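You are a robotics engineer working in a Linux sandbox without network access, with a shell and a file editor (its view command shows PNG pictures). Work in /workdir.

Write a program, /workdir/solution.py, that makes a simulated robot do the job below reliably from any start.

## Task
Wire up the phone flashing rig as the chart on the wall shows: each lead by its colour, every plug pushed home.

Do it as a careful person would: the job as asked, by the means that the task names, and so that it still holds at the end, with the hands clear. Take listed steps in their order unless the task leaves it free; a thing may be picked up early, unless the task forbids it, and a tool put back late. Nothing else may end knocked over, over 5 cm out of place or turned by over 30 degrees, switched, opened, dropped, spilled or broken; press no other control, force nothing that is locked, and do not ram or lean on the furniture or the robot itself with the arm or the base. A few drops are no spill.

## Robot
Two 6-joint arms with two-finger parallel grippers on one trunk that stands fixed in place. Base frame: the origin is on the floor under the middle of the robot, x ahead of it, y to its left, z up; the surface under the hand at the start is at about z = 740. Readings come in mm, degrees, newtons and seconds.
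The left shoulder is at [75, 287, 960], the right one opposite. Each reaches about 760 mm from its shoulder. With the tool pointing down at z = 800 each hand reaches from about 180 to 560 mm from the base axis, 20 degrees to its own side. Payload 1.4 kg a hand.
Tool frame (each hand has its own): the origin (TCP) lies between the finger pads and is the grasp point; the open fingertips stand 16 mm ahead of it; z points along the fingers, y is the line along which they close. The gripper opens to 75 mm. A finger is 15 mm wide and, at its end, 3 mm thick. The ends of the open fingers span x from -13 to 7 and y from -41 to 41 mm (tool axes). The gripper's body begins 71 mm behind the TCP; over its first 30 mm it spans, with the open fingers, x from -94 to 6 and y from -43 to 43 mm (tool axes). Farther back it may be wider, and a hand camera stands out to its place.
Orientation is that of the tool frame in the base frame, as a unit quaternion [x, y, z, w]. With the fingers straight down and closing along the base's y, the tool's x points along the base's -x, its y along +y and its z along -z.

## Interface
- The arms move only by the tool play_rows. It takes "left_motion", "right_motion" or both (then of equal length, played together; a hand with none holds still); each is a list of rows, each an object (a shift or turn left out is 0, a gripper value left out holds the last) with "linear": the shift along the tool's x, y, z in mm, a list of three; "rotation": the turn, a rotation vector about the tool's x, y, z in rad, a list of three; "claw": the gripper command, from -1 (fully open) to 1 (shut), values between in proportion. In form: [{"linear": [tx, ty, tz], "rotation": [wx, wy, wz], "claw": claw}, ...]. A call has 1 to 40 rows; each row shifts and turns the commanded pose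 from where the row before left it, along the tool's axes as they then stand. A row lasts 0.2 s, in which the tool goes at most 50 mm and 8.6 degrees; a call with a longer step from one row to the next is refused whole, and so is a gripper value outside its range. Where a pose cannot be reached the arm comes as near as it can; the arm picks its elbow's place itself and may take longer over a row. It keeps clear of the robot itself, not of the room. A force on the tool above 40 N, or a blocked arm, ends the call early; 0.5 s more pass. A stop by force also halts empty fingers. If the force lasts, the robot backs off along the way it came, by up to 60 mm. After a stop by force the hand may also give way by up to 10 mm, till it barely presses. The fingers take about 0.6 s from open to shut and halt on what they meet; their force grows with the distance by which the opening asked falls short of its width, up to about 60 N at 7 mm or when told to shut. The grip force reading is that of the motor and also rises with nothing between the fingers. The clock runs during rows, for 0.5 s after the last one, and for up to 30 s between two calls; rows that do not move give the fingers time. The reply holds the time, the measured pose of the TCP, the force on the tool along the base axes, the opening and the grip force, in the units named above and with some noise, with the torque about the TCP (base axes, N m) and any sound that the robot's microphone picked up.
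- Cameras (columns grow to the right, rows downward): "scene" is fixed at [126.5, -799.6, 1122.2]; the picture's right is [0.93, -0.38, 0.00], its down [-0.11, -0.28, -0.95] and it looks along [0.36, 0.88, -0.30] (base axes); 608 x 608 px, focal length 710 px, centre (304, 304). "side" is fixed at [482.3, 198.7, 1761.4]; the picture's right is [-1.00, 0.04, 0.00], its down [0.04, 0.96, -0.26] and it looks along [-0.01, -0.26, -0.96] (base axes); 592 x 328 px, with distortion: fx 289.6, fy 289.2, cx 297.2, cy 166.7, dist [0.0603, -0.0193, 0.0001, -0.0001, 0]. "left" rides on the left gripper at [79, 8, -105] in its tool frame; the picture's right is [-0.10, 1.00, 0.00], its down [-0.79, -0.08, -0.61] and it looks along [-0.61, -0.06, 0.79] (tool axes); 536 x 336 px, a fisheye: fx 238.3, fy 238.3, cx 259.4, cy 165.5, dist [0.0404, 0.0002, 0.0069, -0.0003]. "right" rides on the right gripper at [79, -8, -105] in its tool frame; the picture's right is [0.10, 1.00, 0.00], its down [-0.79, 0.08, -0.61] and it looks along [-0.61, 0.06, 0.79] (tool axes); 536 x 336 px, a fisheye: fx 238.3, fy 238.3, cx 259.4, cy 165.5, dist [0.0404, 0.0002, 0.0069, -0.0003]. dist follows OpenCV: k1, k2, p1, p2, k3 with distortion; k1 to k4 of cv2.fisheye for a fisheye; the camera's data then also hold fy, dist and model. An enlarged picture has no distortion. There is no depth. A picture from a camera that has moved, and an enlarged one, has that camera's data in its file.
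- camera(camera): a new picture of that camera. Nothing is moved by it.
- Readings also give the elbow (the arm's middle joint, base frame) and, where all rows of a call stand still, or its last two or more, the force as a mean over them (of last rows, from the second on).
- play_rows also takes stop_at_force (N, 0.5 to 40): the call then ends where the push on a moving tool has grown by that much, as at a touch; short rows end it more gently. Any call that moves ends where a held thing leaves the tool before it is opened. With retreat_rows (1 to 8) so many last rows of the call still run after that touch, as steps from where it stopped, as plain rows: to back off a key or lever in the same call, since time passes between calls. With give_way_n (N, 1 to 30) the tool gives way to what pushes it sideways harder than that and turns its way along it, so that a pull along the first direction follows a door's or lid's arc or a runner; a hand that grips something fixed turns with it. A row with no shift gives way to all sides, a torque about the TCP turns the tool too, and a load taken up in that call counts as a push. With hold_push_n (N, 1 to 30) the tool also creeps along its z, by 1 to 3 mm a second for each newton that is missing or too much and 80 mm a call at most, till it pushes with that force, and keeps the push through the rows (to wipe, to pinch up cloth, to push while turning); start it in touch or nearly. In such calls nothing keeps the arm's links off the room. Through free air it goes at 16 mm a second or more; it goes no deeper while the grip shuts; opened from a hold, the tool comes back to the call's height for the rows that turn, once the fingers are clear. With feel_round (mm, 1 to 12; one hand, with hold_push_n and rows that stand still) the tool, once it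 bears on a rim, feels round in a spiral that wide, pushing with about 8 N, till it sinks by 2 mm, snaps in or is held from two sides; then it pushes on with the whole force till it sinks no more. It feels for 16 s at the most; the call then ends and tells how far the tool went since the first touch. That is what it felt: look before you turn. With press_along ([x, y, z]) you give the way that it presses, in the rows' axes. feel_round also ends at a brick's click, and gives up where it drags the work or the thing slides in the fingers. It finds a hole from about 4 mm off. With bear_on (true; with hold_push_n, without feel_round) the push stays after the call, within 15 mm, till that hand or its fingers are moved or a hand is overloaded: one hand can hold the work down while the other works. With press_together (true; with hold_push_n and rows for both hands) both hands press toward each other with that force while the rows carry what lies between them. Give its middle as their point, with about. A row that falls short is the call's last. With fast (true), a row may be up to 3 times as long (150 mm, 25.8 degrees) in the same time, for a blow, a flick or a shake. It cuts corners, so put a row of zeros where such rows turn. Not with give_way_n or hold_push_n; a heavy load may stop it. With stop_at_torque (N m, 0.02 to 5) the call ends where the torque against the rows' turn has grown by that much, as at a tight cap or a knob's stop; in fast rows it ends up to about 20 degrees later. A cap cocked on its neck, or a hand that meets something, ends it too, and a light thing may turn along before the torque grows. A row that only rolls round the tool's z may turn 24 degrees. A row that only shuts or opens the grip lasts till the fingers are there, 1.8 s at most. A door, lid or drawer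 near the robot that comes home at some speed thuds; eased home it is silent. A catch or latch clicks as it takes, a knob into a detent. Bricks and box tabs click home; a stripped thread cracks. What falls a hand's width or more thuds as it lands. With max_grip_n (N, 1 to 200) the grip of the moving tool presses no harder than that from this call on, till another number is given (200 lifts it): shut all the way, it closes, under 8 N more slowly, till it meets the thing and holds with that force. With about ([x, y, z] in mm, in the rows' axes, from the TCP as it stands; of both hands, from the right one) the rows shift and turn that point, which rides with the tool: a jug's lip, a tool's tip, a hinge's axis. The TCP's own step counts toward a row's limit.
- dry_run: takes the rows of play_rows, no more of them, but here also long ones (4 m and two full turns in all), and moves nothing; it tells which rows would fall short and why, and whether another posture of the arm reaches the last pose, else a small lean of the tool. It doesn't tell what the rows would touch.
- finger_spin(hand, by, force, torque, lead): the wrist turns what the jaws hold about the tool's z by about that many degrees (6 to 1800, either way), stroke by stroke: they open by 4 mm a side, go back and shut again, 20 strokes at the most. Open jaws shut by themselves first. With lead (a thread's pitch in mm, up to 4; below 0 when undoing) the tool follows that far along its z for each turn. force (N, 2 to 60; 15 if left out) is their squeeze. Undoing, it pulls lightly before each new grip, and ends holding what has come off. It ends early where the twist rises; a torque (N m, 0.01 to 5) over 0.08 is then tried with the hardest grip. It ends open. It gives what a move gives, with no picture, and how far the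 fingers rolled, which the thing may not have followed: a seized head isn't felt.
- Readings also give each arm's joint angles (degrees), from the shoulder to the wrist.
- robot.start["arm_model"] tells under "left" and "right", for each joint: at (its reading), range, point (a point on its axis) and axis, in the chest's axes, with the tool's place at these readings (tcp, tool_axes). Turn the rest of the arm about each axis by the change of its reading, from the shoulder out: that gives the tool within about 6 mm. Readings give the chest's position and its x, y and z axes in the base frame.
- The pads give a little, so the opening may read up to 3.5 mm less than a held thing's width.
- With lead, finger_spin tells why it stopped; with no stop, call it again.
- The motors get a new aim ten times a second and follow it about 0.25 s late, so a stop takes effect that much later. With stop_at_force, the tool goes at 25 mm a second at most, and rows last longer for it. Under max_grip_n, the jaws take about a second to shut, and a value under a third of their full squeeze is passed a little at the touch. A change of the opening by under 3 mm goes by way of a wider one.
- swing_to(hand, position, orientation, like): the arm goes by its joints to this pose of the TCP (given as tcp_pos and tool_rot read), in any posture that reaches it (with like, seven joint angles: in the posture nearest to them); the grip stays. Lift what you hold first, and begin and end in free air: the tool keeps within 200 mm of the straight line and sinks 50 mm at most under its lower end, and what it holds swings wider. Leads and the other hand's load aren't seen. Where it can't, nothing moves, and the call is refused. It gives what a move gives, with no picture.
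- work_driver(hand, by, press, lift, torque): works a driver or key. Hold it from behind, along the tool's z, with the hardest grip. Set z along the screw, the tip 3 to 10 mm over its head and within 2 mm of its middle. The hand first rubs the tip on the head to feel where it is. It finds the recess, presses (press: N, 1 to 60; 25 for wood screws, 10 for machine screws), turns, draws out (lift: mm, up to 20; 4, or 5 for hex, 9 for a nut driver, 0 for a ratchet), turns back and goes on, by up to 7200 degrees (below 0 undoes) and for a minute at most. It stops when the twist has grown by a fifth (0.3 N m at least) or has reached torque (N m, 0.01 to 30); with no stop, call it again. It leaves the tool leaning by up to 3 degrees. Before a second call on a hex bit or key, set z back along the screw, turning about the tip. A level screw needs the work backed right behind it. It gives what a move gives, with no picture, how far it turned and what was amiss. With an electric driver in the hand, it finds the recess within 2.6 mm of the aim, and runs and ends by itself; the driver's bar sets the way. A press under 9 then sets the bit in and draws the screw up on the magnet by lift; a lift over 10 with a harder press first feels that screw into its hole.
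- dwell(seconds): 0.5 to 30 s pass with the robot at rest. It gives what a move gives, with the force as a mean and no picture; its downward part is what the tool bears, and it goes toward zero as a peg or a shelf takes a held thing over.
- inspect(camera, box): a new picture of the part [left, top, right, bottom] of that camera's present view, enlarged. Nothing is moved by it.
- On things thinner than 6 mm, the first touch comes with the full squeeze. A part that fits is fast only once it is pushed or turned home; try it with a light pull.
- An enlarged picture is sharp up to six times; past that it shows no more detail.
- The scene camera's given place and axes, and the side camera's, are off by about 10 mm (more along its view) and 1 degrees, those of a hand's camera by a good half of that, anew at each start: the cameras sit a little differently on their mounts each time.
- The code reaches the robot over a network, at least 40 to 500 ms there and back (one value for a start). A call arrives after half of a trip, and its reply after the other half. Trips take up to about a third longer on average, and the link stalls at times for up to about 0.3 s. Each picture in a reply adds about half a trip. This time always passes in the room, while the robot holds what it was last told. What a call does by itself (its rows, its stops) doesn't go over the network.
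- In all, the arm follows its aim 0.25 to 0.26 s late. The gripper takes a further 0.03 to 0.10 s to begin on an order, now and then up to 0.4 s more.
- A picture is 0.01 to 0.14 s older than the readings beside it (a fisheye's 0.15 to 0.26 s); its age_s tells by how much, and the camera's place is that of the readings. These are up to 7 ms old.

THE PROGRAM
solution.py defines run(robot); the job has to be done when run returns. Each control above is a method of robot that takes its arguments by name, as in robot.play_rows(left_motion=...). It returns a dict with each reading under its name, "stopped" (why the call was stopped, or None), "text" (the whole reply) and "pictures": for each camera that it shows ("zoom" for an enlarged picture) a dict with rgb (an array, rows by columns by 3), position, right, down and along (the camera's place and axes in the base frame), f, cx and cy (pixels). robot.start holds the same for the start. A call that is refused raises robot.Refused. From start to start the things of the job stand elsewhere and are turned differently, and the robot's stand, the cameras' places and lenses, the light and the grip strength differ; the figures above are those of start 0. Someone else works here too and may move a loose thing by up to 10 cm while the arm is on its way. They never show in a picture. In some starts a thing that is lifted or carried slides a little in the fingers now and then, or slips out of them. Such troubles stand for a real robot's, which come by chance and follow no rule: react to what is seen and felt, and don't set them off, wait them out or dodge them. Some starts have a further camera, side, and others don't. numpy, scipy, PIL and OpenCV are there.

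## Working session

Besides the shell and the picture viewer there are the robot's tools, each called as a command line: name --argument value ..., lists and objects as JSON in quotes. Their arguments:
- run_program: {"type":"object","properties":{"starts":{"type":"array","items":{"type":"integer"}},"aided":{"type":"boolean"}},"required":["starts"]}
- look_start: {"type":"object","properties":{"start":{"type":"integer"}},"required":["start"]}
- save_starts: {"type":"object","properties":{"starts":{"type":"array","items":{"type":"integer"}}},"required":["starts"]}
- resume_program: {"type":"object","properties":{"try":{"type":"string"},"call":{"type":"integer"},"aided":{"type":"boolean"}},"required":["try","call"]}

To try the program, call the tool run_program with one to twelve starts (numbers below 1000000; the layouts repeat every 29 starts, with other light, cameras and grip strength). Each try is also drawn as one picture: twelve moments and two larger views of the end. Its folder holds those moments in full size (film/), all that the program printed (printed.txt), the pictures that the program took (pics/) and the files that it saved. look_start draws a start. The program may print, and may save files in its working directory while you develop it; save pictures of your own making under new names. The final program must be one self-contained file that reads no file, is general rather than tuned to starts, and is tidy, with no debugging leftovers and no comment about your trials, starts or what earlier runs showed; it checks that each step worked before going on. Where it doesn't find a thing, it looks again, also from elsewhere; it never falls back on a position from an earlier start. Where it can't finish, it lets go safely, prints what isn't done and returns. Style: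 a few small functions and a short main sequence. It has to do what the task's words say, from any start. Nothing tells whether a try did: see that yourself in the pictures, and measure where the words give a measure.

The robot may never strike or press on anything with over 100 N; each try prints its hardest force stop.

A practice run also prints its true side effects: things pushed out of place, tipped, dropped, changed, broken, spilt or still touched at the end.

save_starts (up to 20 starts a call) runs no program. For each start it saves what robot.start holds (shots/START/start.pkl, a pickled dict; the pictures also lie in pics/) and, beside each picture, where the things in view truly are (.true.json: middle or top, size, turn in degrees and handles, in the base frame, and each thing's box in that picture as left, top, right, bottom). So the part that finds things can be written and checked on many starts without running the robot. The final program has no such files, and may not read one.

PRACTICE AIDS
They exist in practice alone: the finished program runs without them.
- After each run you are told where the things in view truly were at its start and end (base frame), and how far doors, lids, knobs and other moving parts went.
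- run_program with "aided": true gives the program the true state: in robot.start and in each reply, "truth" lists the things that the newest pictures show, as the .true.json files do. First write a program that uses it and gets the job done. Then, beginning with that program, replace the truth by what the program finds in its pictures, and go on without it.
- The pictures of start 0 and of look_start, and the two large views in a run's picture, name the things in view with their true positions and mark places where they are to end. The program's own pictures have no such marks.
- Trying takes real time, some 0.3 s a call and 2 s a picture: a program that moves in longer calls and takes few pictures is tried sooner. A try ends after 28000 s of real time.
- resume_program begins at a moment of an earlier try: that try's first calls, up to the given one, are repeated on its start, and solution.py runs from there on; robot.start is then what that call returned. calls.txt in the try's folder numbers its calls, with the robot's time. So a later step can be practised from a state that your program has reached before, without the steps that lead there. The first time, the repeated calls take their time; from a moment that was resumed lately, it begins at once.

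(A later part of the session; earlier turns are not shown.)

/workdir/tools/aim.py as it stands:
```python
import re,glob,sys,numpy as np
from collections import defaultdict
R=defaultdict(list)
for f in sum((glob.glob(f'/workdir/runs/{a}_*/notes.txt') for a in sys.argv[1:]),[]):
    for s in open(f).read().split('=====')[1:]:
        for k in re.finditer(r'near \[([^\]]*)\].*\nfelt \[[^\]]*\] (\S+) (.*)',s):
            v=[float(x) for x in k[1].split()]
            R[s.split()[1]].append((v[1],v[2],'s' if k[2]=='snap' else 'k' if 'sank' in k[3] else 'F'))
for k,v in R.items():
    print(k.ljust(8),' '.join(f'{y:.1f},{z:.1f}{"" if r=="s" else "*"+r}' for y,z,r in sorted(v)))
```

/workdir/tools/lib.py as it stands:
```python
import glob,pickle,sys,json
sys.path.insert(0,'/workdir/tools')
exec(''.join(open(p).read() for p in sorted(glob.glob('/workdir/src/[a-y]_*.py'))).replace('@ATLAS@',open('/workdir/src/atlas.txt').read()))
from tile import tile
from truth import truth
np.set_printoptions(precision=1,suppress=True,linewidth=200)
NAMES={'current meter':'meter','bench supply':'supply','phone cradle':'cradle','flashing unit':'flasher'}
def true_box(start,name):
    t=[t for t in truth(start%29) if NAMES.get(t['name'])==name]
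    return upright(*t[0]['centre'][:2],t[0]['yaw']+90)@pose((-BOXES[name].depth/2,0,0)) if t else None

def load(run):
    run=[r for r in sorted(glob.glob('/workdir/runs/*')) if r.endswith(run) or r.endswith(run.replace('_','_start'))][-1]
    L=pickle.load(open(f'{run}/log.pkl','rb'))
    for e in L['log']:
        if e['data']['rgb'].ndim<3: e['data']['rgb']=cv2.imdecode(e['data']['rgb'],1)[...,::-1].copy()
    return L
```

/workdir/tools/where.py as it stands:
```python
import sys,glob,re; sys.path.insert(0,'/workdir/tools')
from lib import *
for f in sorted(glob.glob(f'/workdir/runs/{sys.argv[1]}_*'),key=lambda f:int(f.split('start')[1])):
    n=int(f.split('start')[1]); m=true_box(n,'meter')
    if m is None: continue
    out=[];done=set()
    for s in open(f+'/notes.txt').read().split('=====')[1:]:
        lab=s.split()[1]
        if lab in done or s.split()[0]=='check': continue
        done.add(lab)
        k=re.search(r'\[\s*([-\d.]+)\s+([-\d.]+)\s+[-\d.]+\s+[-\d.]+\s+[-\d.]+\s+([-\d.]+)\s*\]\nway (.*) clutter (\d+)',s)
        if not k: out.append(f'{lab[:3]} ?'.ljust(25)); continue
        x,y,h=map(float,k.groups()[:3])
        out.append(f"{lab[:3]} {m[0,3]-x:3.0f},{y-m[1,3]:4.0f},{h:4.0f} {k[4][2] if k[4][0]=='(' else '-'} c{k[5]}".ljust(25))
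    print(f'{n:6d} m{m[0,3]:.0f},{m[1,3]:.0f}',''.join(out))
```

run_program --starts '[2,5,8,10,11,13,14,17,0,7,20,26]'

```text
start 2: the program ran to its end; ended at 1106 s after 730 calls; force stops 2, the hardest at 40 N; side effects: none; picture: runs/022_start2/film.png
truly, at the start (base frame, mm): red lead middle [427.0, 95.0, 742.0]; red plug middle [421.0, 342.0, 745.0], turned 1.0 degrees; red plug middle [434.0, -151.0, 745.0], turned -179.0 degrees; orange lead middle [342.0, 151.0, 742.0]; orange plug middle [315.0, 396.0, 745.0], turned 7.0 degrees; orange plug middle [372.0, -94.0, 745.0], turned -173.0 degrees; white lead middle [416.0, -15.0, 742.0]; white plug middle [409.0, 231.0, 745.0], turned 1.0 degrees; white plug middle [421.0, -260.0, 744.0], turned -179.0 degrees; green lead middle [317.0, -15.0, 742.0]; green plug middle [301.0, 230.0, 744.0], turned 4.0 degrees; green plug middle [332.0, -261.0, 745.0], turned -176.0 degrees; bench supply middle [538.0, 143.0, 795.0], turned -85.0 degrees; phone cradle middle [559.0, -40.0, 776.0], turned -90.0 degrees; current meter middle [560.0, 297.0, 788.0], turned -89.0 degrees; flashing unit middle [551.0, -190.0, 783.0], turned -90.0 degrees
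truly, at the end (base frame, mm): red lead middle [353.0, 227.0, 755.0]; red plug middle [485.0, 327.0, 776.0], turned -89.0 degrees; red plug middle [451.0, 172.0, 776.0], turned -86.0 degrees; orange lead middle [367.0, 118.0, 761.0]; orange plug middle [486.0, 262.0, 776.0], turned -86.0 degrees; orange plug middle [475.0, -4.0, 767.0], turned -88.0 degrees; white lead middle [351.0, -38.0, 758.0]; white plug middle [456.0, 100.0, 777.0], turned -88.0 degrees; white plug middle [476.0, -156.0, 776.0], turned -90.0 degrees; green lead middle [352.0, -137.0, 762.0]; green plug middle [473.0, -62.0, 803.0], turned -90.0 degrees; green plug middle [477.0, -223.0, 776.0], turned -90.0 degrees; current meter middle [560.0, 297.0, 788.0], turned -89.0 degrees; flashing unit middle [551.0, -190.0, 783.0], turned -90.0 degrees; bench supply middle [538.0, 143.0, 795.0], turned -85.0 degrees; phone cradle middle [560.0, -40.0, 776.0], turned -90.0 degrees
All four leads are plugged in as the chart shows.

start 5: the program ran to its end; ended at 1409 s after 911 calls; force stops 0; side effects: none; picture: runs/022_start5/film.png
truly, at the start (base frame, mm): red lead middle [423.0, 25.0, 743.0]; red plug middle [384.0, 266.0, 745.0], turned 4.0 degrees; red plug middle [443.0, -217.0, 745.0], turned 172.0 degrees; orange lead middle [353.0, -8.0, 742.0]; orange plug middle [342.0, 238.0, 745.0], turned -2.0 degrees; orange plug middle [370.0, -254.0, 745.0], turned -177.0 degrees; white lead middle [414.0, -143.0, 742.0]; white plug middle [440.0, 101.0, 745.0], turned -9.0 degrees; white plug middle [417.0, -386.0, 744.0], turned -179.0 degrees; green lead middle [312.0, -90.0, 743.0]; green plug middle [352.0, 151.0, 745.0], turned -14.0 degrees; green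 plug middle [278.0, -334.0, 745.0], turned 172.0 degrees; bench supply middle [540.0, -17.0, 795.0], turned -94.0 degrees; phone cradle middle [559.0, -184.0, 776.0], turned -89.0 degrees; current meter middle [561.0, 157.0, 788.0], turned -90.0 degrees; flashing unit middle [569.0, -360.0, 783.0], turned -90.0 degrees
truly, at the end (base frame, mm): red lead middle [362.0, 95.0, 757.0]; red plug middle [496.0, 196.0, 776.0], turned -90.0 degrees; red plug middle [459.0, 17.0, 776.0], turned -91.0 degrees; orange lead middle [408.0, -55.0, 771.0]; orange plug middle [495.0, 130.0, 776.0], turned -84.0 degrees; orange plug middle [476.0, -147.0, 766.0], turned -90.0 degrees; white lead middle [371.0, -213.0, 761.0]; white plug middle [457.0, -56.0, 776.0], turned -88.0 degrees; white plug middle [493.0, -327.0, 776.0], turned -90.0 degrees; green lead middle [414.0, -225.0, 782.0]; green plug middle [474.0, -205.0, 803.0], turned -91.0 degrees; green plug middle [494.0, -393.0, 777.0], turned -94.0 degrees; flashing unit middle [569.0, -360.0, 783.0], turned -90.0 degrees; phone cradle middle [560.0, -183.0, 776.0], turned -90.0 degrees; current meter middle [570.0, 164.0, 788.0], turned -90.0 degrees; bench supply middle [543.0, -20.0, 795.0], turned -91.0 degrees
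Stopped: dev time limit
All four leads are plugged in as the chart shows.

start 8: the program ran to its end; ended at 901 s after 613 calls; force stops 2, the hardest at 40 N; side effects: none; picture: runs/022_start8/film.png
truly, at the start (base frame, mm): red lead middle [458.0, 149.0, 742.0]; red plug middle [472.0, 396.0, 745.0], turned -3.0 degrees; red plug middle [444.0, -97.0, 745.0], turned 177.0 degrees; orange lead middle [377.0, -66.0, 742.0]; orange plug middle [379.0, 181.0, 745.0], turned 0.0 degrees; orange plug middle [379.0, -313.0, 745.0], turned 180.0 degrees; white lead middle [395.0, 34.0, 742.0]; white plug middle [398.0, 281.0, 745.0], turned -1.0 degrees; white plug middle [390.0, -210.0, 744.0], turned 179.0 degrees; green lead middle [286.0, -9.0, 742.0]; green plug middle [240.0, 231.0, 744.0], turned 11.0 degrees; green plug middle [333.0, -252.0, 745.0], turned -169.0 degrees; phone cradle middle [548.0, -83.0, 776.0], turned -90.0 degrees; flashing unit middle [541.0, -256.0, 783.0], turned -96.0 degrees; bench supply middle [557.0, 90.0, 795.0], turned -91.0 degrees; current meter middle [560.0, 259.0, 788.0], turned -92.0 degrees
truly, at the end (base frame, mm): red lead middle [358.0, 207.0, 755.0]; red plug middle [487.0, 293.0, 776.0], turned -92.0 degrees; red plug middle [474.0, 127.0, 776.0], turned -91.0 degrees; orange lead middle [363.0, 92.0, 759.0]; orange plug middle [485.0, 228.0, 776.0], turned -90.0 degrees; orange plug middle [468.0, -43.0, 767.0], turned -91.0 degrees; white lead middle [357.0, -85.0, 756.0]; white plug middle [472.0, 54.0, 776.0], turned -88.0 degrees; white plug middle [470.0, -213.0, 776.0], turned -96.0 degrees; green lead middle [354.0, -149.0, 765.0]; green plug middle [464.0, -100.0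, 803.0], turned -94.0 degrees; green plug middle [463.0, -281.0, 776.0], turned -96.0 degrees; current meter middle [560.0, 259.0, 788.0], turned -92.0 degrees; flashing unit middle [541.0, -256.0, 783.0], turned -96.0 degrees; bench supply middle [557.0, 90.0, 795.0], turned -91.0 degrees; phone cradle middle [551.0, -81.0, 776.0], turned -92.0 degrees
All four leads are plugged in as the chart shows.

start 10: the program ran to its end; ended at 1135 s after 724 calls; force stops 0; side effects: none; picture: runs/022_start10/film.png
truly, at the start (base frame, mm): red lead middle [414.0, 244.0, 742.0]; red plug middle [384.0, 482.0, 745.0], turned 0.0 degrees; red plug middle [438.0, 7.0, 745.0], turned 169.0 degrees; orange lead middle [340.0, 172.0, 742.0]; orange plug middle [309.0, 417.0, 745.0], turned 9.0 degrees; orange plug middle [371.0, -72.0, 745.0], turned -173.0 degrees; white lead middle [394.0, 97.0, 744.0]; white plug middle [426.0, 341.0, 745.0], turned -7.0 degrees; white plug middle [377.0, -145.0, 744.0], turned 178.0 degrees; green lead middle [384.0, 20.0, 743.0]; green plug middle [286.0, 242.0, 744.0], turned 30.0 degrees; green plug middle [434.0, -214.0, 745.0], turned 172.0 degrees; bench supply middle [551.0, 184.0, 795.0], turned -89.0 degrees; current meter middle [554.0, 337.0, 788.0], turned -86.0 degrees; phone cradle middle [546.0, 5.0, 776.0], turned -91.0 degrees; flashing unit middle [532.0, -162.0, 783.0], turned -90.0 degrees
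truly, at the end (base frame, mm): red lead middle [386.0, 237.0, 763.0]; red plug middle [478.0, 364.0, 776.0], turned -86.0 degrees; red plug middle [465.0, 218.0, 777.0], turned -89.0 degrees; orange lead middle [357.0, 168.0, 756.0]; orange plug middle [483.0, 300.0, 776.0], turned -85.0 degrees; orange plug middle [463.0, 44.0, 767.0], turned -94.0 degrees; white lead middle [349.0, 7.0, 758.0]; white plug middle [466.0, 145.0, 776.0], turned -90.0 degrees; white plug middle [456.0, -128.0, 776.0], turned -89.0 degrees; green lead middle [338.0, -97.0, 760.0]; green plug middle [460.0, -14.0, 802.0], turned -92.0 degrees; green plug middle [457.0, -196.0, 776.0], turned -89.0 degrees; current meter middle [554.0, 337.0, 788.0], turned -86.0 degrees; flashing unit middle [532.0, -162.0, 782.0], turned -91.0 degrees; bench supply middle [551.0, 183.0, 795.0], turned -89.0 degrees
All four leads are plugged in as the chart shows.

start 11: the program ran to its end; ended at 836 s after 547 calls; force stops 1, the hardest at 40 N; side effects: none; picture: runs/022_start11/film.png
truly, at the start (base frame, mm): red lead middle [496.0, 3.0, 742.0]; red plug middle [487.0, 250.0, 745.0], turned 2.0 degrees; red plug middle [505.0, -243.0, 745.0], turned -178.0 degrees; orange lead middle [440.0, -76.0, 743.0]; orange plug middle [452.0, 169.0, 745.0], turned -2.0 degrees; orange plug middle [431.0, -321.0, 745.0], turned -177.0 degrees; white lead middle [403.0, -114.0, 743.0]; white plug middle [332.0, 123.0, 745.0], turned 13.0 degrees; white plug middle [473.0, -348.0, 744.0], turned -167.0 degrees; green lead middle [353.0, -42.0, 742.0]; green plug middle [379.0, 201.0, 744.0], turned -5.0 degrees; green plug middle [329.0, -288.0, 745.0], turned 174.0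 degrees; phone cradle middle [609.0, -190.0, 776.0], turned -90.0 degrees; bench supply middle [604.0, -19.0, 795.0], turned -88.0 degrees; current meter middle [595.0, 135.0, 788.0], turned -88.0 degrees; flashing unit middle [607.0, -346.0, 783.0], turned -91.0 degrees
truly, at the end (base frame, mm): red lead middle [412.0, 49.0, 757.0]; red plug middle [519.0, 164.0, 775.0], turned -89.0 degrees; red plug middle [518.0, 14.0, 777.0], turned -86.0 degrees; orange lead middle [409.0, -34.0, 753.0]; orange plug middle [522.0, 99.0, 776.0], turned -86.0 degrees; orange plug middle [525.0, -154.0, 765.0], turned -89.0 degrees; white lead middle [412.0, -197.0, 756.0]; white plug middle [520.0, -58.0, 776.0], turned -86.0 degrees; white plug middle [536.0, -307.0, 776.0], turned -92.0 degrees; green lead middle [415.0, -257.0, 765.0]; green plug middle [523.0, -212.0, 803.0], turned -91.0 degrees; green plug middle [534.0, -374.0, 776.0], turned -94.0 degrees; flashing unit middle [610.0, -345.0, 783.0], turned -93.0 degrees; phone cradle middle [609.0, -190.0, 776.0], turned -90.0 degrees; current meter middle [595.0, 135.0, 788.0], turned -88.0 degrees
All four leads are plugged in as the chart shows.

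start 13: the program ran to its end; ended at 1268 s after 775 calls; force stops 1, the hardest at 40 N; side effects: none; picture: runs/022_start13/film.png
truly, at the start (base frame, mm): red lead middle [437.0, 159.0, 742.0]; red plug middle [428.0, 405.0, 745.0], turned 2.0 degrees; red plug middle [443.0, -88.0, 745.0], turned -178.0 degrees; orange lead middle [335.0, 177.0, 743.0]; orange plug middle [389.0, 418.0, 745.0], turned -12.0 degrees; orange plug middle [286.0, -64.0, 745.0], turned 168.0 degrees; white lead middle [422.0, 88.0, 742.0]; white plug middle [419.0, 335.0, 745.0], turned -1.0 degrees; white plug middle [426.0, -157.0, 744.0], turned -179.0 degrees; green lead middle [310.0, 106.0, 742.0]; green plug middle [323.0, 351.0, 744.0], turned -3.0 degrees; green plug middle [297.0, -140.0, 745.0], turned 177.0 degrees; bench supply middle [536.0, 183.0, 795.0], turned -93.0 degrees; current meter middle [569.0, 355.0, 788.0], turned -90.0 degrees; phone cradle middle [550.0, 19.0, 776.0], turned -82.0 degrees; flashing unit middle [554.0, -148.0, 783.0], turned -84.0 degrees
truly, at the end (base frame, mm): red lead middle [362.0, 284.0, 753.0]; red plug middle [495.0, 386.0, 776.0], turned -90.0 degrees; red plug middle [455.0, 224.0, 775.0], turned -92.0 degrees; orange lead middle [369.0, 173.0, 760.0]; orange plug middle [495.0, 321.0, 776.0], turned -87.0 degrees; orange plug middle [462.0, 41.0, 766.0], turned -81.0 degrees; white lead middle [353.0, 9.0, 755.0]; white plug middle [451.0, 152.0, 776.0], turned -93.0 degrees; white plug middle [475.0, -122.0, 776.0], turned -84.0 degrees; green lead middle [354.0, -107.0, 764.0]; green plug middle [469.0, -17.0, 803.0], turned -79.0 degrees; green plug middle [484.0, -190.0, 776.0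], turned -83.0 degrees; current meter middle [569.0, 354.0, 787.0], turned -90.0 degrees; bench supply middle [537.0, 183.0, 795.0], turned -93.0 degrees; flashing unit middle [554.0, -148.0, 783.0], turned -84.0 degrees
All four leads are plugged in as the chart shows.

start 14: the program ran to its end; ended at 1409 s after 910 calls; force stops 7, the hardest at 40 N; side effects: none; picture: runs/022_start14/film.png
truly, at the start (base frame, mm): red lead middle [430.0, 215.0, 742.0]; red plug middle [426.0, 462.0, 745.0], turned 1.0 degrees; red plug middle [433.0, -31.0, 745.0], turned -179.0 degrees; orange lead middle [333.0, 129.0, 743.0]; orange plug middle [365.0, 373.0, 745.0], turned 0.0 degrees; orange plug middle [297.0, -114.0, 745.0], turned 175.0 degrees; white lead middle [370.0, 125.0, 742.0]; white plug middle [307.0, 363.0, 745.0], turned 13.0 degrees; white plug middle [431.0, -113.0, 744.0], turned -165.0 degrees; green lead middle [360.0, -42.0, 743.0]; green plug middle [305.0, 196.0, 744.0], turned 7.0 degrees; green plug middle [417.0, -281.0, 745.0], turned -169.0 degrees; bench supply middle [547.0, 190.0, 795.0], turned -92.0 degrees; current meter middle [544.0, 346.0, 788.0], turned -83.0 degrees; phone cradle middle [559.0, 8.0, 776.0], turned -91.0 degrees; flashing unit middle [563.0, -152.0, 783.0], turned -92.0 degrees
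truly, at the end (base frame, mm): red lead middle [384.0, 242.0, 758.0]; red plug middle [467.0, 369.0, 776.0], turned -83.0 degrees; red plug middle [464.0, 229.0, 776.0], turned -92.0 degrees; orange lead middle [366.0, 152.0, 753.0]; orange plug middle [474.0, 305.0, 776.0], turned -82.0 degrees; white lead middle [363.0, 19.0, 756.0]; white plug middle [462.0, 157.0, 776.0], turned -92.0 degrees; white plug middle [488.0, -116.0, 775.0], turned -92.0 degrees; green lead middle [304.0, -40.0, 753.0]; green plug middle [472.0, -11.0, 803.0], turned -94.0 degrees; green plug middle [293.0, -215.0, 745.0], turned -135.0 degrees; current meter middle [544.0, 346.0, 788.0], turned -83.0 degrees; bench supply middle [547.0, 190.0, 795.0], turned -92.0 degrees; flashing unit middle [563.0, -152.0, 783.0], turned -92.0 degrees
Stopped: dev time limit
Not done: green lead to flasher DATA.

start 17: the program ran to its end; ended at 1409 s after 795 calls; force stops 0; side effects: fl green lead is still touched; picture: runs/022_start17/film.png
truly, at the start (base frame, mm): red lead middle [446.0, 13.0, 742.0]; red plug middle [444.0, 260.0, 745.0], turned 1.0 degrees; red plug middle [449.0, -234.0, 745.0], turned -179.0 degrees; orange lead middle [351.0, 159.0, 743.0]; orange plug middle [385.0, 402.0, 745.0], turned -9.0 degrees; orange plug middle [261.0, -61.0, 746.0], turned 131.0 degrees; white lead middle [418.0, -77.0, 742.0]; white plug middle [412.0, 170.0, 745.0], turned 1.0 degrees; white plug middle [424.0, -322.0, 744.0], turned -179.0 degrees; green lead middle [306.0, -25.0, 742.0]; green plug middle [322.0, 210.0, 744.0], turned -21.0 degrees; green plug middle [289.0, -262.0, 745.0], turned 163.0 degrees; bench supply middle [559.0, 85.0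, 795.0], turned -90.0 degrees; current meter middle [556.0, 261.0, 788.0], turned -79.0 degrees; phone cradle middle [536.0, -88.0, 776.0], turned -86.0 degrees; flashing unit middle [559.0, -253.0, 783.0], turned -93.0 degrees
truly, at the end (base frame, mm): red lead middle [384.0, 138.0, 764.0]; red plug middle [478.0, 279.0, 776.0], turned -79.0 degrees; red plug middle [475.0, 121.0, 776.0], turned -91.0 degrees; orange lead middle [380.0, 64.0, 759.0]; orange plug middle [489.0, 216.0, 776.0], turned -80.0 degrees; orange plug middle [449.0, -58.0, 766.0], turned -87.0 degrees; white lead middle [366.0, -76.0, 756.0]; white plug middle [473.0, 49.0, 775.0], turned -89.0 degrees; white plug middle [485.0, -214.0, 776.0], turned -95.0 degrees; green lead middle [396.0, 244.0, 846.0]; green plug middle [357.0, 46.0, 747.0], turned 140.0 degrees; green plug middle [363.0, 348.0, 880.0], turned -135.0 degrees; current meter middle [557.0, 261.0, 788.0], turned -79.0 degrees; flashing unit middle [559.0, -253.0, 783.0], turned -93.0 degrees; phone cradle middle [537.0, -88.0, 776.0], turned -86.0 degrees; bench supply middle [559.0, 85.0, 795.0], turned -90.0 degrees
Stopped: dev time limit
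Not done: green lead to flasher DATA, green lead to cradle PHONE.

start 0: the program ran to its end; ended at 923 s after 573 calls; force stops 0; side effects: none; picture: runs/022_start0/film.png
truly, at the start (base frame, mm): red lead middle [422.0, 3.0, 743.0]; red plug middle [410.0, 248.0, 745.0], turned 2.0 degrees; red plug middle [437.0, -243.0, 745.0], turned -179.0 degrees; orange lead middle [330.0, 87.0, 742.0]; orange plug middle [336.0, 334.0, 745.0], turned -1.0 degrees; orange plug middle [328.0, -160.0, 745.0], turned 179.0 degrees; white lead middle [404.0, -100.0, 742.0]; white plug middle [426.0, 145.0, 745.0], turned -9.0 degrees; white plug middle [394.0, -345.0, 744.0], turned 178.0 degrees; green lead middle [304.0, -5.0, 743.0]; green plug middle [338.0, 238.0, 746.0], turned -13.0 degrees; green plug middle [279.0, -251.0, 745.0], turned 174.0 degrees; phone cradle middle [546.0, -128.0, 776.0], turned -86.0 degrees; bench supply middle [559.0, 35.0, 795.0], turned -90.0 degrees; flashing unit middle [550.0, -313.0, 783.0], turned -107.0 degrees; current meter middle [560.0, 186.0, 788.0], turned -86.0 degrees
truly, at the end (base frame, mm): red lead middle [356.0, 130.0, 754.0]; red plug middle [484.0, 213.0, 776.0], turned -87.0 degrees; red plug middle [475.0, 71.0, 776.0], turned -90.0 degrees; orange lead middle [358.0, 23.0, 757.0]; orange plug middle [488.0, 149.0, 776.0], turned -87.0 degrees; orange plug middle [460.0, -101.0, 766.0], turned -86.0 degrees; white lead middle [365.0, -135.0, 755.0]; white plug middle [474.0, -2.0, 776.0], turned -87.0 degrees; white plug middle [487.0, -259.0, 776.0], turned -106.0 degrees; green lead middle [358.0, -192.0, 763.0]; green plug middle [464.0, -159.0, 802.0], turned -87.0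 degrees; green plug middle [469.0, -324.0, 776.0], turned -107.0 degrees; flashing unit middle [550.0, -313.0, 783.0], turned -107.0 degrees; current meter middle [560.0, 185.0, 787.0], turned -86.0 degrees; phone cradle middle [547.0, -129.0, 776.0], turned -84.0 degrees; bench supply middle [559.0, 35.0, 795.0], turned -90.0 degrees
All four leads are plugged in as the chart shows.

start 7: the program ran to its end; ended at 1319 s after 847 calls; force stops 0; side effects: none; picture: runs/022_start7/film.png
truly, at the start (base frame, mm): red lead middle [480.0, -18.0, 743.0]; red plug middle [491.0, 228.0, 746.0], turned -2.0 degrees; red plug middle [444.0, -261.0, 746.0], turned 164.0 degrees; orange lead middle [423.0, 59.0, 743.0]; orange plug middle [407.0, 303.0, 745.0], turned -5.0 degrees; orange plug middle [487.0, -178.0, 746.0], turned -158.0 degrees; white lead middle [462.0, -92.0, 742.0]; white plug middle [452.0, 153.0, 745.0], turned 4.0 degrees; white plug middle [485.0, -334.0, 744.0], turned -179.0 degrees; green lead middle [370.0, -102.0, 743.0]; green plug middle [458.0, 121.0, 750.0], turned -37.0 degrees; green plug middle [329.0, -344.0, 745.0], turned 170.0 degrees; bench supply middle [591.0, 42.0, 795.0], turned -80.0 degrees; phone cradle middle [600.0, -146.0, 776.0], turned -90.0 degrees; current meter middle [619.0, 205.0, 788.0], turned -90.0 degrees; flashing unit middle [596.0, -320.0, 783.0], turned -97.0 degrees
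truly, at the end (base frame, mm): red lead middle [430.0, 98.0, 758.0]; red plug middle [546.0, 238.0, 776.0], turned -90.0 degrees; red plug middle [502.0, 64.0, 776.0], turned -82.0 degrees; orange lead middle [426.0, 38.0, 754.0]; orange plug middle [545.0, 174.0, 776.0], turned -90.0 degrees; orange plug middle [524.0, -104.0, 765.0], turned -94.0 degrees; white lead middle [423.0, -4.0, 755.0]; white plug middle [514.0, -7.0, 777.0], turned -82.0 degrees; white plug middle [531.0, -48.0, 744.0], turned 26.0 degrees; green lead middle [427.0, -259.0, 764.0]; green plug middle [520.0, -162.0, 803.0], turned 88.0 degrees; green plug middle [518.0, -345.0, 777.0], turned -97.0 degrees; flashing unit middle [596.0, -320.0, 783.0], turned -97.0 degrees; phone cradle middle [607.0, -145.0, 776.0], turned -93.0 degrees; current meter middle [620.0, 205.0, 788.0], turned -91.0 degrees
Not done: white lead to flasher POWER.

start 20: the program ran to its end; ended at 1407 s after 913 calls; force stops 4, the hardest at 40 N; side effects: none; picture: runs/022_start20/film.png
truly, at the start (base frame, mm): red lead middle [431.0, 80.0, 742.0]; red plug middle [436.0, 326.0, 745.0], turned -1.0 degrees; red plug middle [435.0, -167.0, 745.0], turned -175.0 degrees; orange lead middle [352.0, -12.0, 742.0]; orange plug middle [405.0, 228.0, 745.0], turned -13.0 degrees; orange plug middle [304.0, -255.0, 745.0], turned 168.0 degrees; white lead middle [422.0, -105.0, 743.0]; white plug middle [414.0, 141.0, 747.0], turned -3.0 degrees; white plug middle [448.0, -348.0, 744.0], turned -173.0 degrees; green lead middle [258.0, -25.0, 742.0]; green plug middle [276.0, 219.0, 744.0], turned -4.0 degrees; green plug middle [239.0, -271.0, 745.0], turned 176.0 degrees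; bench supply middle [545.0, 48.0, 795.0], turned -84.0 degrees; phone cradle middle [559.0, -140.0, 776.0], turned -90.0 degrees; flashing unit middle [541.0, -310.0, 783.0], turned -88.0 degrees; current meter middle [555.0, 208.0, 788.0], turned -83.0 degrees
truly, at the end (base frame, mm): red lead middle [355.0, 127.0, 756.0]; red plug middle [477.0, 230.0, 776.0], turned -84.0 degrees; red plug middle [457.0, 75.0, 776.0], turned -85.0 degrees; orange lead middle [366.0, 20.0, 758.0]; orange plug middle [486.0, 165.0, 776.0], turned -81.0 degrees; orange plug middle [474.0, -104.0, 766.0], turned -92.0 degrees; white lead middle [354.0, -147.0, 755.0]; white plug middle [464.0, 3.0, 776.0], turned -83.0 degrees; white plug middle [464.0, -278.0, 776.0], turned -88.0 degrees; green lead middle [349.0, -251.0, 764.0]; green plug middle [473.0, -162.0, 804.0], turned -90.0 degrees; green plug middle [467.0, -347.0, 776.0], turned -88.0 degrees; flashing unit middle [541.0, -310.0, 782.0], turned -88.0 degrees; current meter middle [556.0, 208.0, 787.0], turned -82.0 degrees; phone cradle middle [559.0, -140.0, 776.0], turned -90.0 degrees; bench supply middle [545.0, 48.0, 795.0], turned -84.0 degrees
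the left hand was stopped: stopped in row 2 (right hand): the held thing left the tool; the commanded pose is now the measured one
the left hand was stopped: stopped in row 2 (right hand): the held thing left the tool; the commanded pose is now the measured one
the left hand was stopped: stopped in row 2 (right hand): the held thing left the tool; the commanded pose is now the measured one
Stopped: dev time limit
All four leads are plugged in as the chart shows.

start 26: the program ran to its end; ended at 927 s after 569 calls; force stops 0; side effects: none; picture: runs/022_start26/film.png
truly, at the start (base frame, mm): red lead middle [480.0, 167.0, 742.0]; red plug middle [473.0, 413.0, 745.0], turned 2.0 degrees; red plug middle [487.0, -80.0, 745.0], turned -178.0 degrees; orange lead middle [373.0, 202.0, 743.0]; orange plug middle [402.0, 446.0, 745.0], turned 0.0 degrees; orange plug middle [343.0, -43.0, 745.0], turned 173.0 degrees; white lead middle [402.0, 135.0, 743.0]; white plug middle [358.0, 374.0, 745.0], turned 10.0 degrees; white plug middle [457.0, -99.0, 746.0], turned -174.0 degrees; green lead middle [435.0, 18.0, 743.0]; green plug middle [405.0, 257.0, 744.0], turned 21.0 degrees; green plug middle [460.0, -227.0, 745.0], turned -173.0 degrees; bench supply middle [601.0, 181.0, 795.0], turned -96.0 degrees; current meter middle [590.0, 343.0, 788.0], turned -85.0 degrees; flashing unit middle [582.0, -145.0, 783.0], turned -86.0 degrees; phone cradle middle [594.0, 10.0, 776.0], turned -90.0 degrees
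truly, at the end (base frame, mm): red lead middle [468.0, 263.0, 757.0]; red plug middle [514.0, 368.0, 776.0], turned -85.0 degrees; red plug middle [521.0, 225.0, 777.0], turned -97.0 degrees; orange lead middle [400.0, 173.0, 754.0]; orange plug middle [519.0, 305.0, 776.0], turned -85.0 degrees; orange plug middle [510.0, 46.0, 766.0], turned -91.0 degrees; white lead middle [398.0, 21.0, 755.0]; white plug middle [513.0, 154.0, 777.0], turned -97.0 degrees; white plug middle [504.0, -117.0, 776.0], turned -86.0 degrees; green lead middle [388.0, -91.0, 764.0]; green plug middle [508.0, -13.0, 803.0], turned -89.0 degrees; green plug middle [510.0, -185.0, 776.0], turned -86.0 degrees; current meter middle [591.0, 343.0, 788.0], turned -85.0 degrees; bench supply middle [601.0, 181.0, 795.0], turned -96.0 degrees; flashing unit middle [582.0, -145.0, 783.0], turned -86.0 degrees
All four leads are plugged in as the chart shows.
```

```bash
cd /workdir; python3 tools/story.py 022; python3 tools/where.py 022; python3 tools/aim.py 022
```

```text
## 0 | OUT@159 s | IN@224 s | DC@288 s | BATTERY@372 s | POWER@448 s | DATA@518 s | PHONE@589 norelay s | USB@665 relayL s | check@761 PHONE:2.19/0.89 reseat PHONE:1.05/0.89 USB:0.69/0.9 => OK
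## 2 | OUT@154 s | IN@214 s | DC@273 s | BATTERY@335 s | POWER@398 s | DATA@464 s | PHONE@524 relayL relayL relayL 40N !its plug lies out of reach | PHONE@648 relayL relayL 40N relayL !its plug lies out of reach | PHONE@753 relayL relayL s | USB@883 s | check@944 BATTERY:1.14/0.91 reseat BATTERY:0.79/0.9 OUT:0.72/0.84 => OK
## 5 | OUT@153 s | IN@223 F F !plug would not go in | IN@365 s | DC@418 s | BATTERY@487 s | POWER@556 s | DATA@619 relayL !left hand was stopped: stopp | DATA@677 relayL relayL relayL !its plug lies out of reach | DATA@806 relayL !left hand was stopped: stopp | PHONE@843 relayL s | USB@948 norelay SANK s20 | check@1034 BATTERY:2.25/0.88 reseat OUT:1.09/0.89 reseat OUT:0.7/0.88 | DATA@1190 relayL !left hand was stopped: stopp | DATA@1231 relayL SANK s16 | check@1332 DATA:0.69/0.9 => Stopped: dev time limit
OK
## 7 | OUT@158 s | IN@213 s | DC@277 norelay s | BATTERY@357 s | POWER@432 norelay !its plug lies out of reach | POWER@458 norelay !its plug lies out of reach | POWER@475 norelay !its plug lies out of reach | DATA@491 relayL s | PHONE@611 s | USB@683 s | check@752 BATTERY:1.52/0.89 reseat DC:1.17/0.91 reseat IN:0.91/0.88 reseat | POWER@965 norelay !its plug lies out of reach | POWER@988 norelay !its plug lies out of reach | POWER@1003 norelay !its plug lies out of reach | check@1018 BATTERY:0.87/0.88 reseat BATTERY:0.86/0.89 | POWER@1157 norelay !its plug lies out of reach | POWER@1178 norelay !its plug lies out of reach | POWER@1193 norelay !its plug lies out of reach | check@1208 BATTERY:0.76/0.89 => Not done: white lead to flasher POWER.
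## 8 | OUT@152 s | IN@214 s | DC@265 s | BATTERY@328 s | POWER@385 s | DATA@449 s | PHONE@509 relayL relayL 40N s | USB@647 relayL 40N s | check@750 BATTERY:1.02/0.88 reseat BATTERY:0.71/0.89 => OK
## 10 | OUT@158 s | IN@216 s | DC@275 s | BATTERY@346 s | POWER@414 relayB s | DATA@531 relayL relayL s | PHONE@683 relayL norelay !its plug lies out of reach | PHONE@788 norelay s | USB@855 relayB relayL s | check@1006 => OK
## 11 | OUT@153 s | IN@213 s | DC@279 s | BATTERY@347 s | POWER@402 F s | DATA@510 s | PHONE@586 40N s | USB@647 s | check@715 BATTERY:0.79/0.89 => OK
## 13 | OUT@158 s | IN@216 s | DC@273 F F !plug would not go in | DC@416 s | BATTERY@486 s | POWER@577 s | DATA@644 relayL relayL 40N !left hand was stopped: stopp | DATA@735 relayL !left hand was stopped: stopp | DATA@771 relayL s | PHONE@877 norelay s | USB@956 s | check@1025 PHONE:1.71/0.9 reseat BATTERY:1.65/0.9 reseat DC:1.33/0.91 reseat OUT:0.76/0.84 => OK
## 14 | OUT@153 s | IN@204 s | DC@263 s | BATTERY@327 s | POWER@401 s | DATA@466 relayL relayL relayL !its plug lies out of reach | DATA@589 relayL 40N relayL relayL 40N !its plug lies out of reach | DATA@716 relayL !left hand was stopped: stopp | PHONE@755 norelay F s | USB@866 relayL s | check@976 USB:1.05/0.89 reseat | DATA@1110 relayL 40N relayL 40N relayL !its plug lies out of reach | DATA@1236 relayL 40N relayL 40N relayL !its plug lies out of reach | DATA@1362 relayL 40N => Stopped: dev time limit
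Not done: green lead to flasher DATA.
## 17 | OUT@166 s | IN@229 relayL relayL s | DC@385 s | BATTERY@467 s | POWER@544 s | DATA@615 relayB relayL !gap | DATA@779 !its plug was not found | DATA@897 !its plug was not found | PHONE@997 !its plug was not found | PHONE@1095 !its plug was not found | PHONE@1182 norelay !its plug lies out of reach | USB@1200 norelay s | check@1276 | DATA@1393 => Stopped: dev time limit
Not done: green lead to flasher DATA, green lead to cradle PHONE.
## 20 | OUT@156 s | IN@207 s | DC@265 s | BATTERY@344 s | POWER@413 s | DATA@482 relayL THUD !plug slipped | DATA@564 relayL relayL relayL 40N !its plug lies out of reach | DATA@711 relayL !left hand was stopped: stopp | PHONE@750 relayL 40N relayL !right hand was stopped: stop | PHONE@848 relayL !right hand was stopped: stop | PHONE@892 relayL !right hand was stopped: stop | USB@929 relayL !right hand was stopped: stop | USB@965 relayL 40N s | check@1056 BATTERY:0.71/0.88 | DATA@1148 relayL 40N s | PHONE@1259 relayL s | check@1353 => the left hand was stopped: stopped in row 2 (right hand): the held thing left the tool; the commanded pose is now the measured one
the left hand was s
## 26 | OUT@161 s | IN@222 s | DC@284 s | BATTERY@356 s | POWER@421 s | DATA@498 s | PHONE@573 norelay s | USB@676 relayL s | check@789 => OK
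     0 m500,182 OUT 178, 173,  90 l c0   IN 104,  89,  93 l c0    DC  68,-359, -77 l c23   BAT 175,-348, -89 l c0   POW 106,-539, -91 r c0   DAT 215,-449, -87 r c0   PHO 167,-245,  55 r c70  USB 117,-272,  29 r c42  
     2 m500,296 OUT 187, 115,  95 l c0   IN  80,  58,  90 l c48   DC  71,-378, -81 l c0    BAT 129,-415, -72 l c5   POW  88,-579, -90 r c0   DAT 178,-579, -88 r c0   PHO 254,-362,  69 r c25  USB 125,-196,  43 l c0   
     5 m501,157 OUT 158,  90,  86 r c0   IN 118, 116,  92 l c0    DC  67,-355, -76 l c36   BAT 145,-429, -85 l c0   POW 103,-570, -90 r c0   DAT 242,-510, -99 r c256 PHO 115,  45,  77 r c115 USB 115,-242,  32 r c88  
     7 m559,205 OUT 135,  92,  82 l c0   IN  48,  19,  86 l c0    DC 111,-402, -97 l c75   BAT  48,-392, -64 l c0   POW  29,-274, -93 - c0   DAT 231,-561, -97 r c27  PHO 179,-363,  61 r c0   USB  98, -92,  64 r c0   
     8 m500,261 OUT 126, -53,  92 l c0   IN  41, 170,  89 l c0    DC  50,-337, -84 l c0    BAT 137,-379, -64 l c0   POW  96,-477, -89 r c0   DAT 150,-520, -77 r c0   PHO 252,-364,  49 - c245 USB 158,-201,  59 r c6   
    10 m494,333 OUT 185,  96,  98 l c0   IN 108, 162,  89 l c0    DC  56,-349, -98 l c0    BAT 126,-417, -83 l c19  POW 122,-496, -92 - c0   DAT  68,-568, -97 r c31  PHO 263,-367,  72 r c117 USB 120,-211, 148 - c0   
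    11 m535,133 OUT  71,  40,  87 r c0   IN  35, 121,  91 l c2    DC  17,-372, -77 r c4    BAT 101,-458, -80 r c0   POW  55,-509, -78 r c0   DAT 206,-438, -97 r c0   PHO 224,-336,  54 r c0   USB 207,-217,  56 r c0   
    13 m509,355 OUT 124,  85,  78 l c0   IN  88,  73,  92 l c0    DC  72,-366, -80 l c0    BAT 228,-410, -93 l c0   POW  86,-525, -89 r c0   DAT 215,-507, -93 - c30  PHO 263,-370,  52 r c60  USB 139,-233,  33 l c0   
    14 m484,339 OUT 110,  40,  89 l c0   IN  46, 131,  89 l c5    DC  46,-380, -90 l c8    BAT 191,-469,-100 l c0   POW  51,-479, -77 r c0   DAT  70,-650, -80 r c83  PHO 169,-116,  94 r c40  USB 178,-163,  87 r c0   
    17 m497,250 OUT 105, 170,  81 l c0   IN  50,  28,  90 - c38   DC  52,-377, -72 l c0    BAT 192,-380, -78 l c0   POW  74,-591, -89 r c0   DAT 212,-529,-109 - c0   PHO ?                    USB 153, -47,  69 r c0   
    20 m495,201 OUT  88,  46,  78 l c0   IN  59, 153,  90 l c32   DC  50,-363, -89 l c0    BAT 175,-432, -84 l c0   POW  30,-559, -82 r c0   DAT 210,-480, -72 r c2   PHO 220, -72,  96 r c0   USB 119,-242,  31 r c6   
    26 m530,338 OUT 131, 128,  90 l c0   IN  59,  95,  92 l c0    DC  40,-365, -82 l c0    BAT 181,-416, -82 l c0   POW  65,-453, -84 r c78  DAT  61,-582, -84 r c0   PHO 208,-346,  52 r c18  USB 184,-196,  69 l c38  
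OUT      -0.5,1.0 -0.2,0.4 0.0,0.0 0.0,1.4 0.1,-0.1 0.1,0.2 0.3,0.3 0.3,0.6 0.4,-0.0 0.4,0.5 0.7,0.3 1.1,0.3
IN       -0.6,0.5 -0.5,0.5 -0.4,-0.1*F -0.3,-0.3 -0.2,0.3 -0.2,0.3 -0.2,0.8 -0.1,-0.1 -0.1,1.2 -0.1,1.3 -0.0,0.3*F 0.0,0.9 0.4,-0.0 0.5,-0.4
DC       -0.7,0.2 -0.7,0.8 -0.5,0.5*F -0.5,0.5 -0.4,1.0 -0.3,0.3*F -0.3,0.6 -0.3,1.4 -0.1,0.3 -0.1,0.8 0.1,-0.0 0.1,0.7 0.6,0.4 1.0,0.7
BATTERY  -0.5,-0.2 -0.5,1.2 -0.3,1.6 -0.2,0.4 -0.2,0.8 -0.1,0.6 0.0,-0.1 0.0,0.3 0.2,1.5 0.5,-0.5 0.6,0.0 0.7,0.0
POWER    -0.2,-0.0 0.0,0.2 -0.0,0.3 0.1,0.3 0.2,-0.0 0.2,0.4*F 0.3,-0.0 0.3,0.3 0.3,0.4 0.3,0.8 0.4,0.1 0.5,0.5
USB      -2.1,-3.6 -0.6,0.1 -0.6,0.3 -0.5,-0.5 -0.4,0.7 -0.3,0.2 -0.1,-0.1 0.0,0.0 -0.0,0.1 0.1,0.4 0.2,0.8 1.0,0.5*k
DATA     -0.6,1.4 -0.3,-0.5 -0.2,0.1 -0.0,0.0 -0.0,-0.0 -0.0,0.7*k 0.2,0.8 0.5,0.0 0.5,0.5 0.6,-0.2
PHONE    -0.5,0.2 -0.5,0.5 -0.4,0.7 -0.3,0.5 -0.1,-0.4*F -0.1,0.4 -0.0,0.1 0.0,0.2 0.1,1.0 0.3,1.0 0.5,0.8 0.7,-0.3
```

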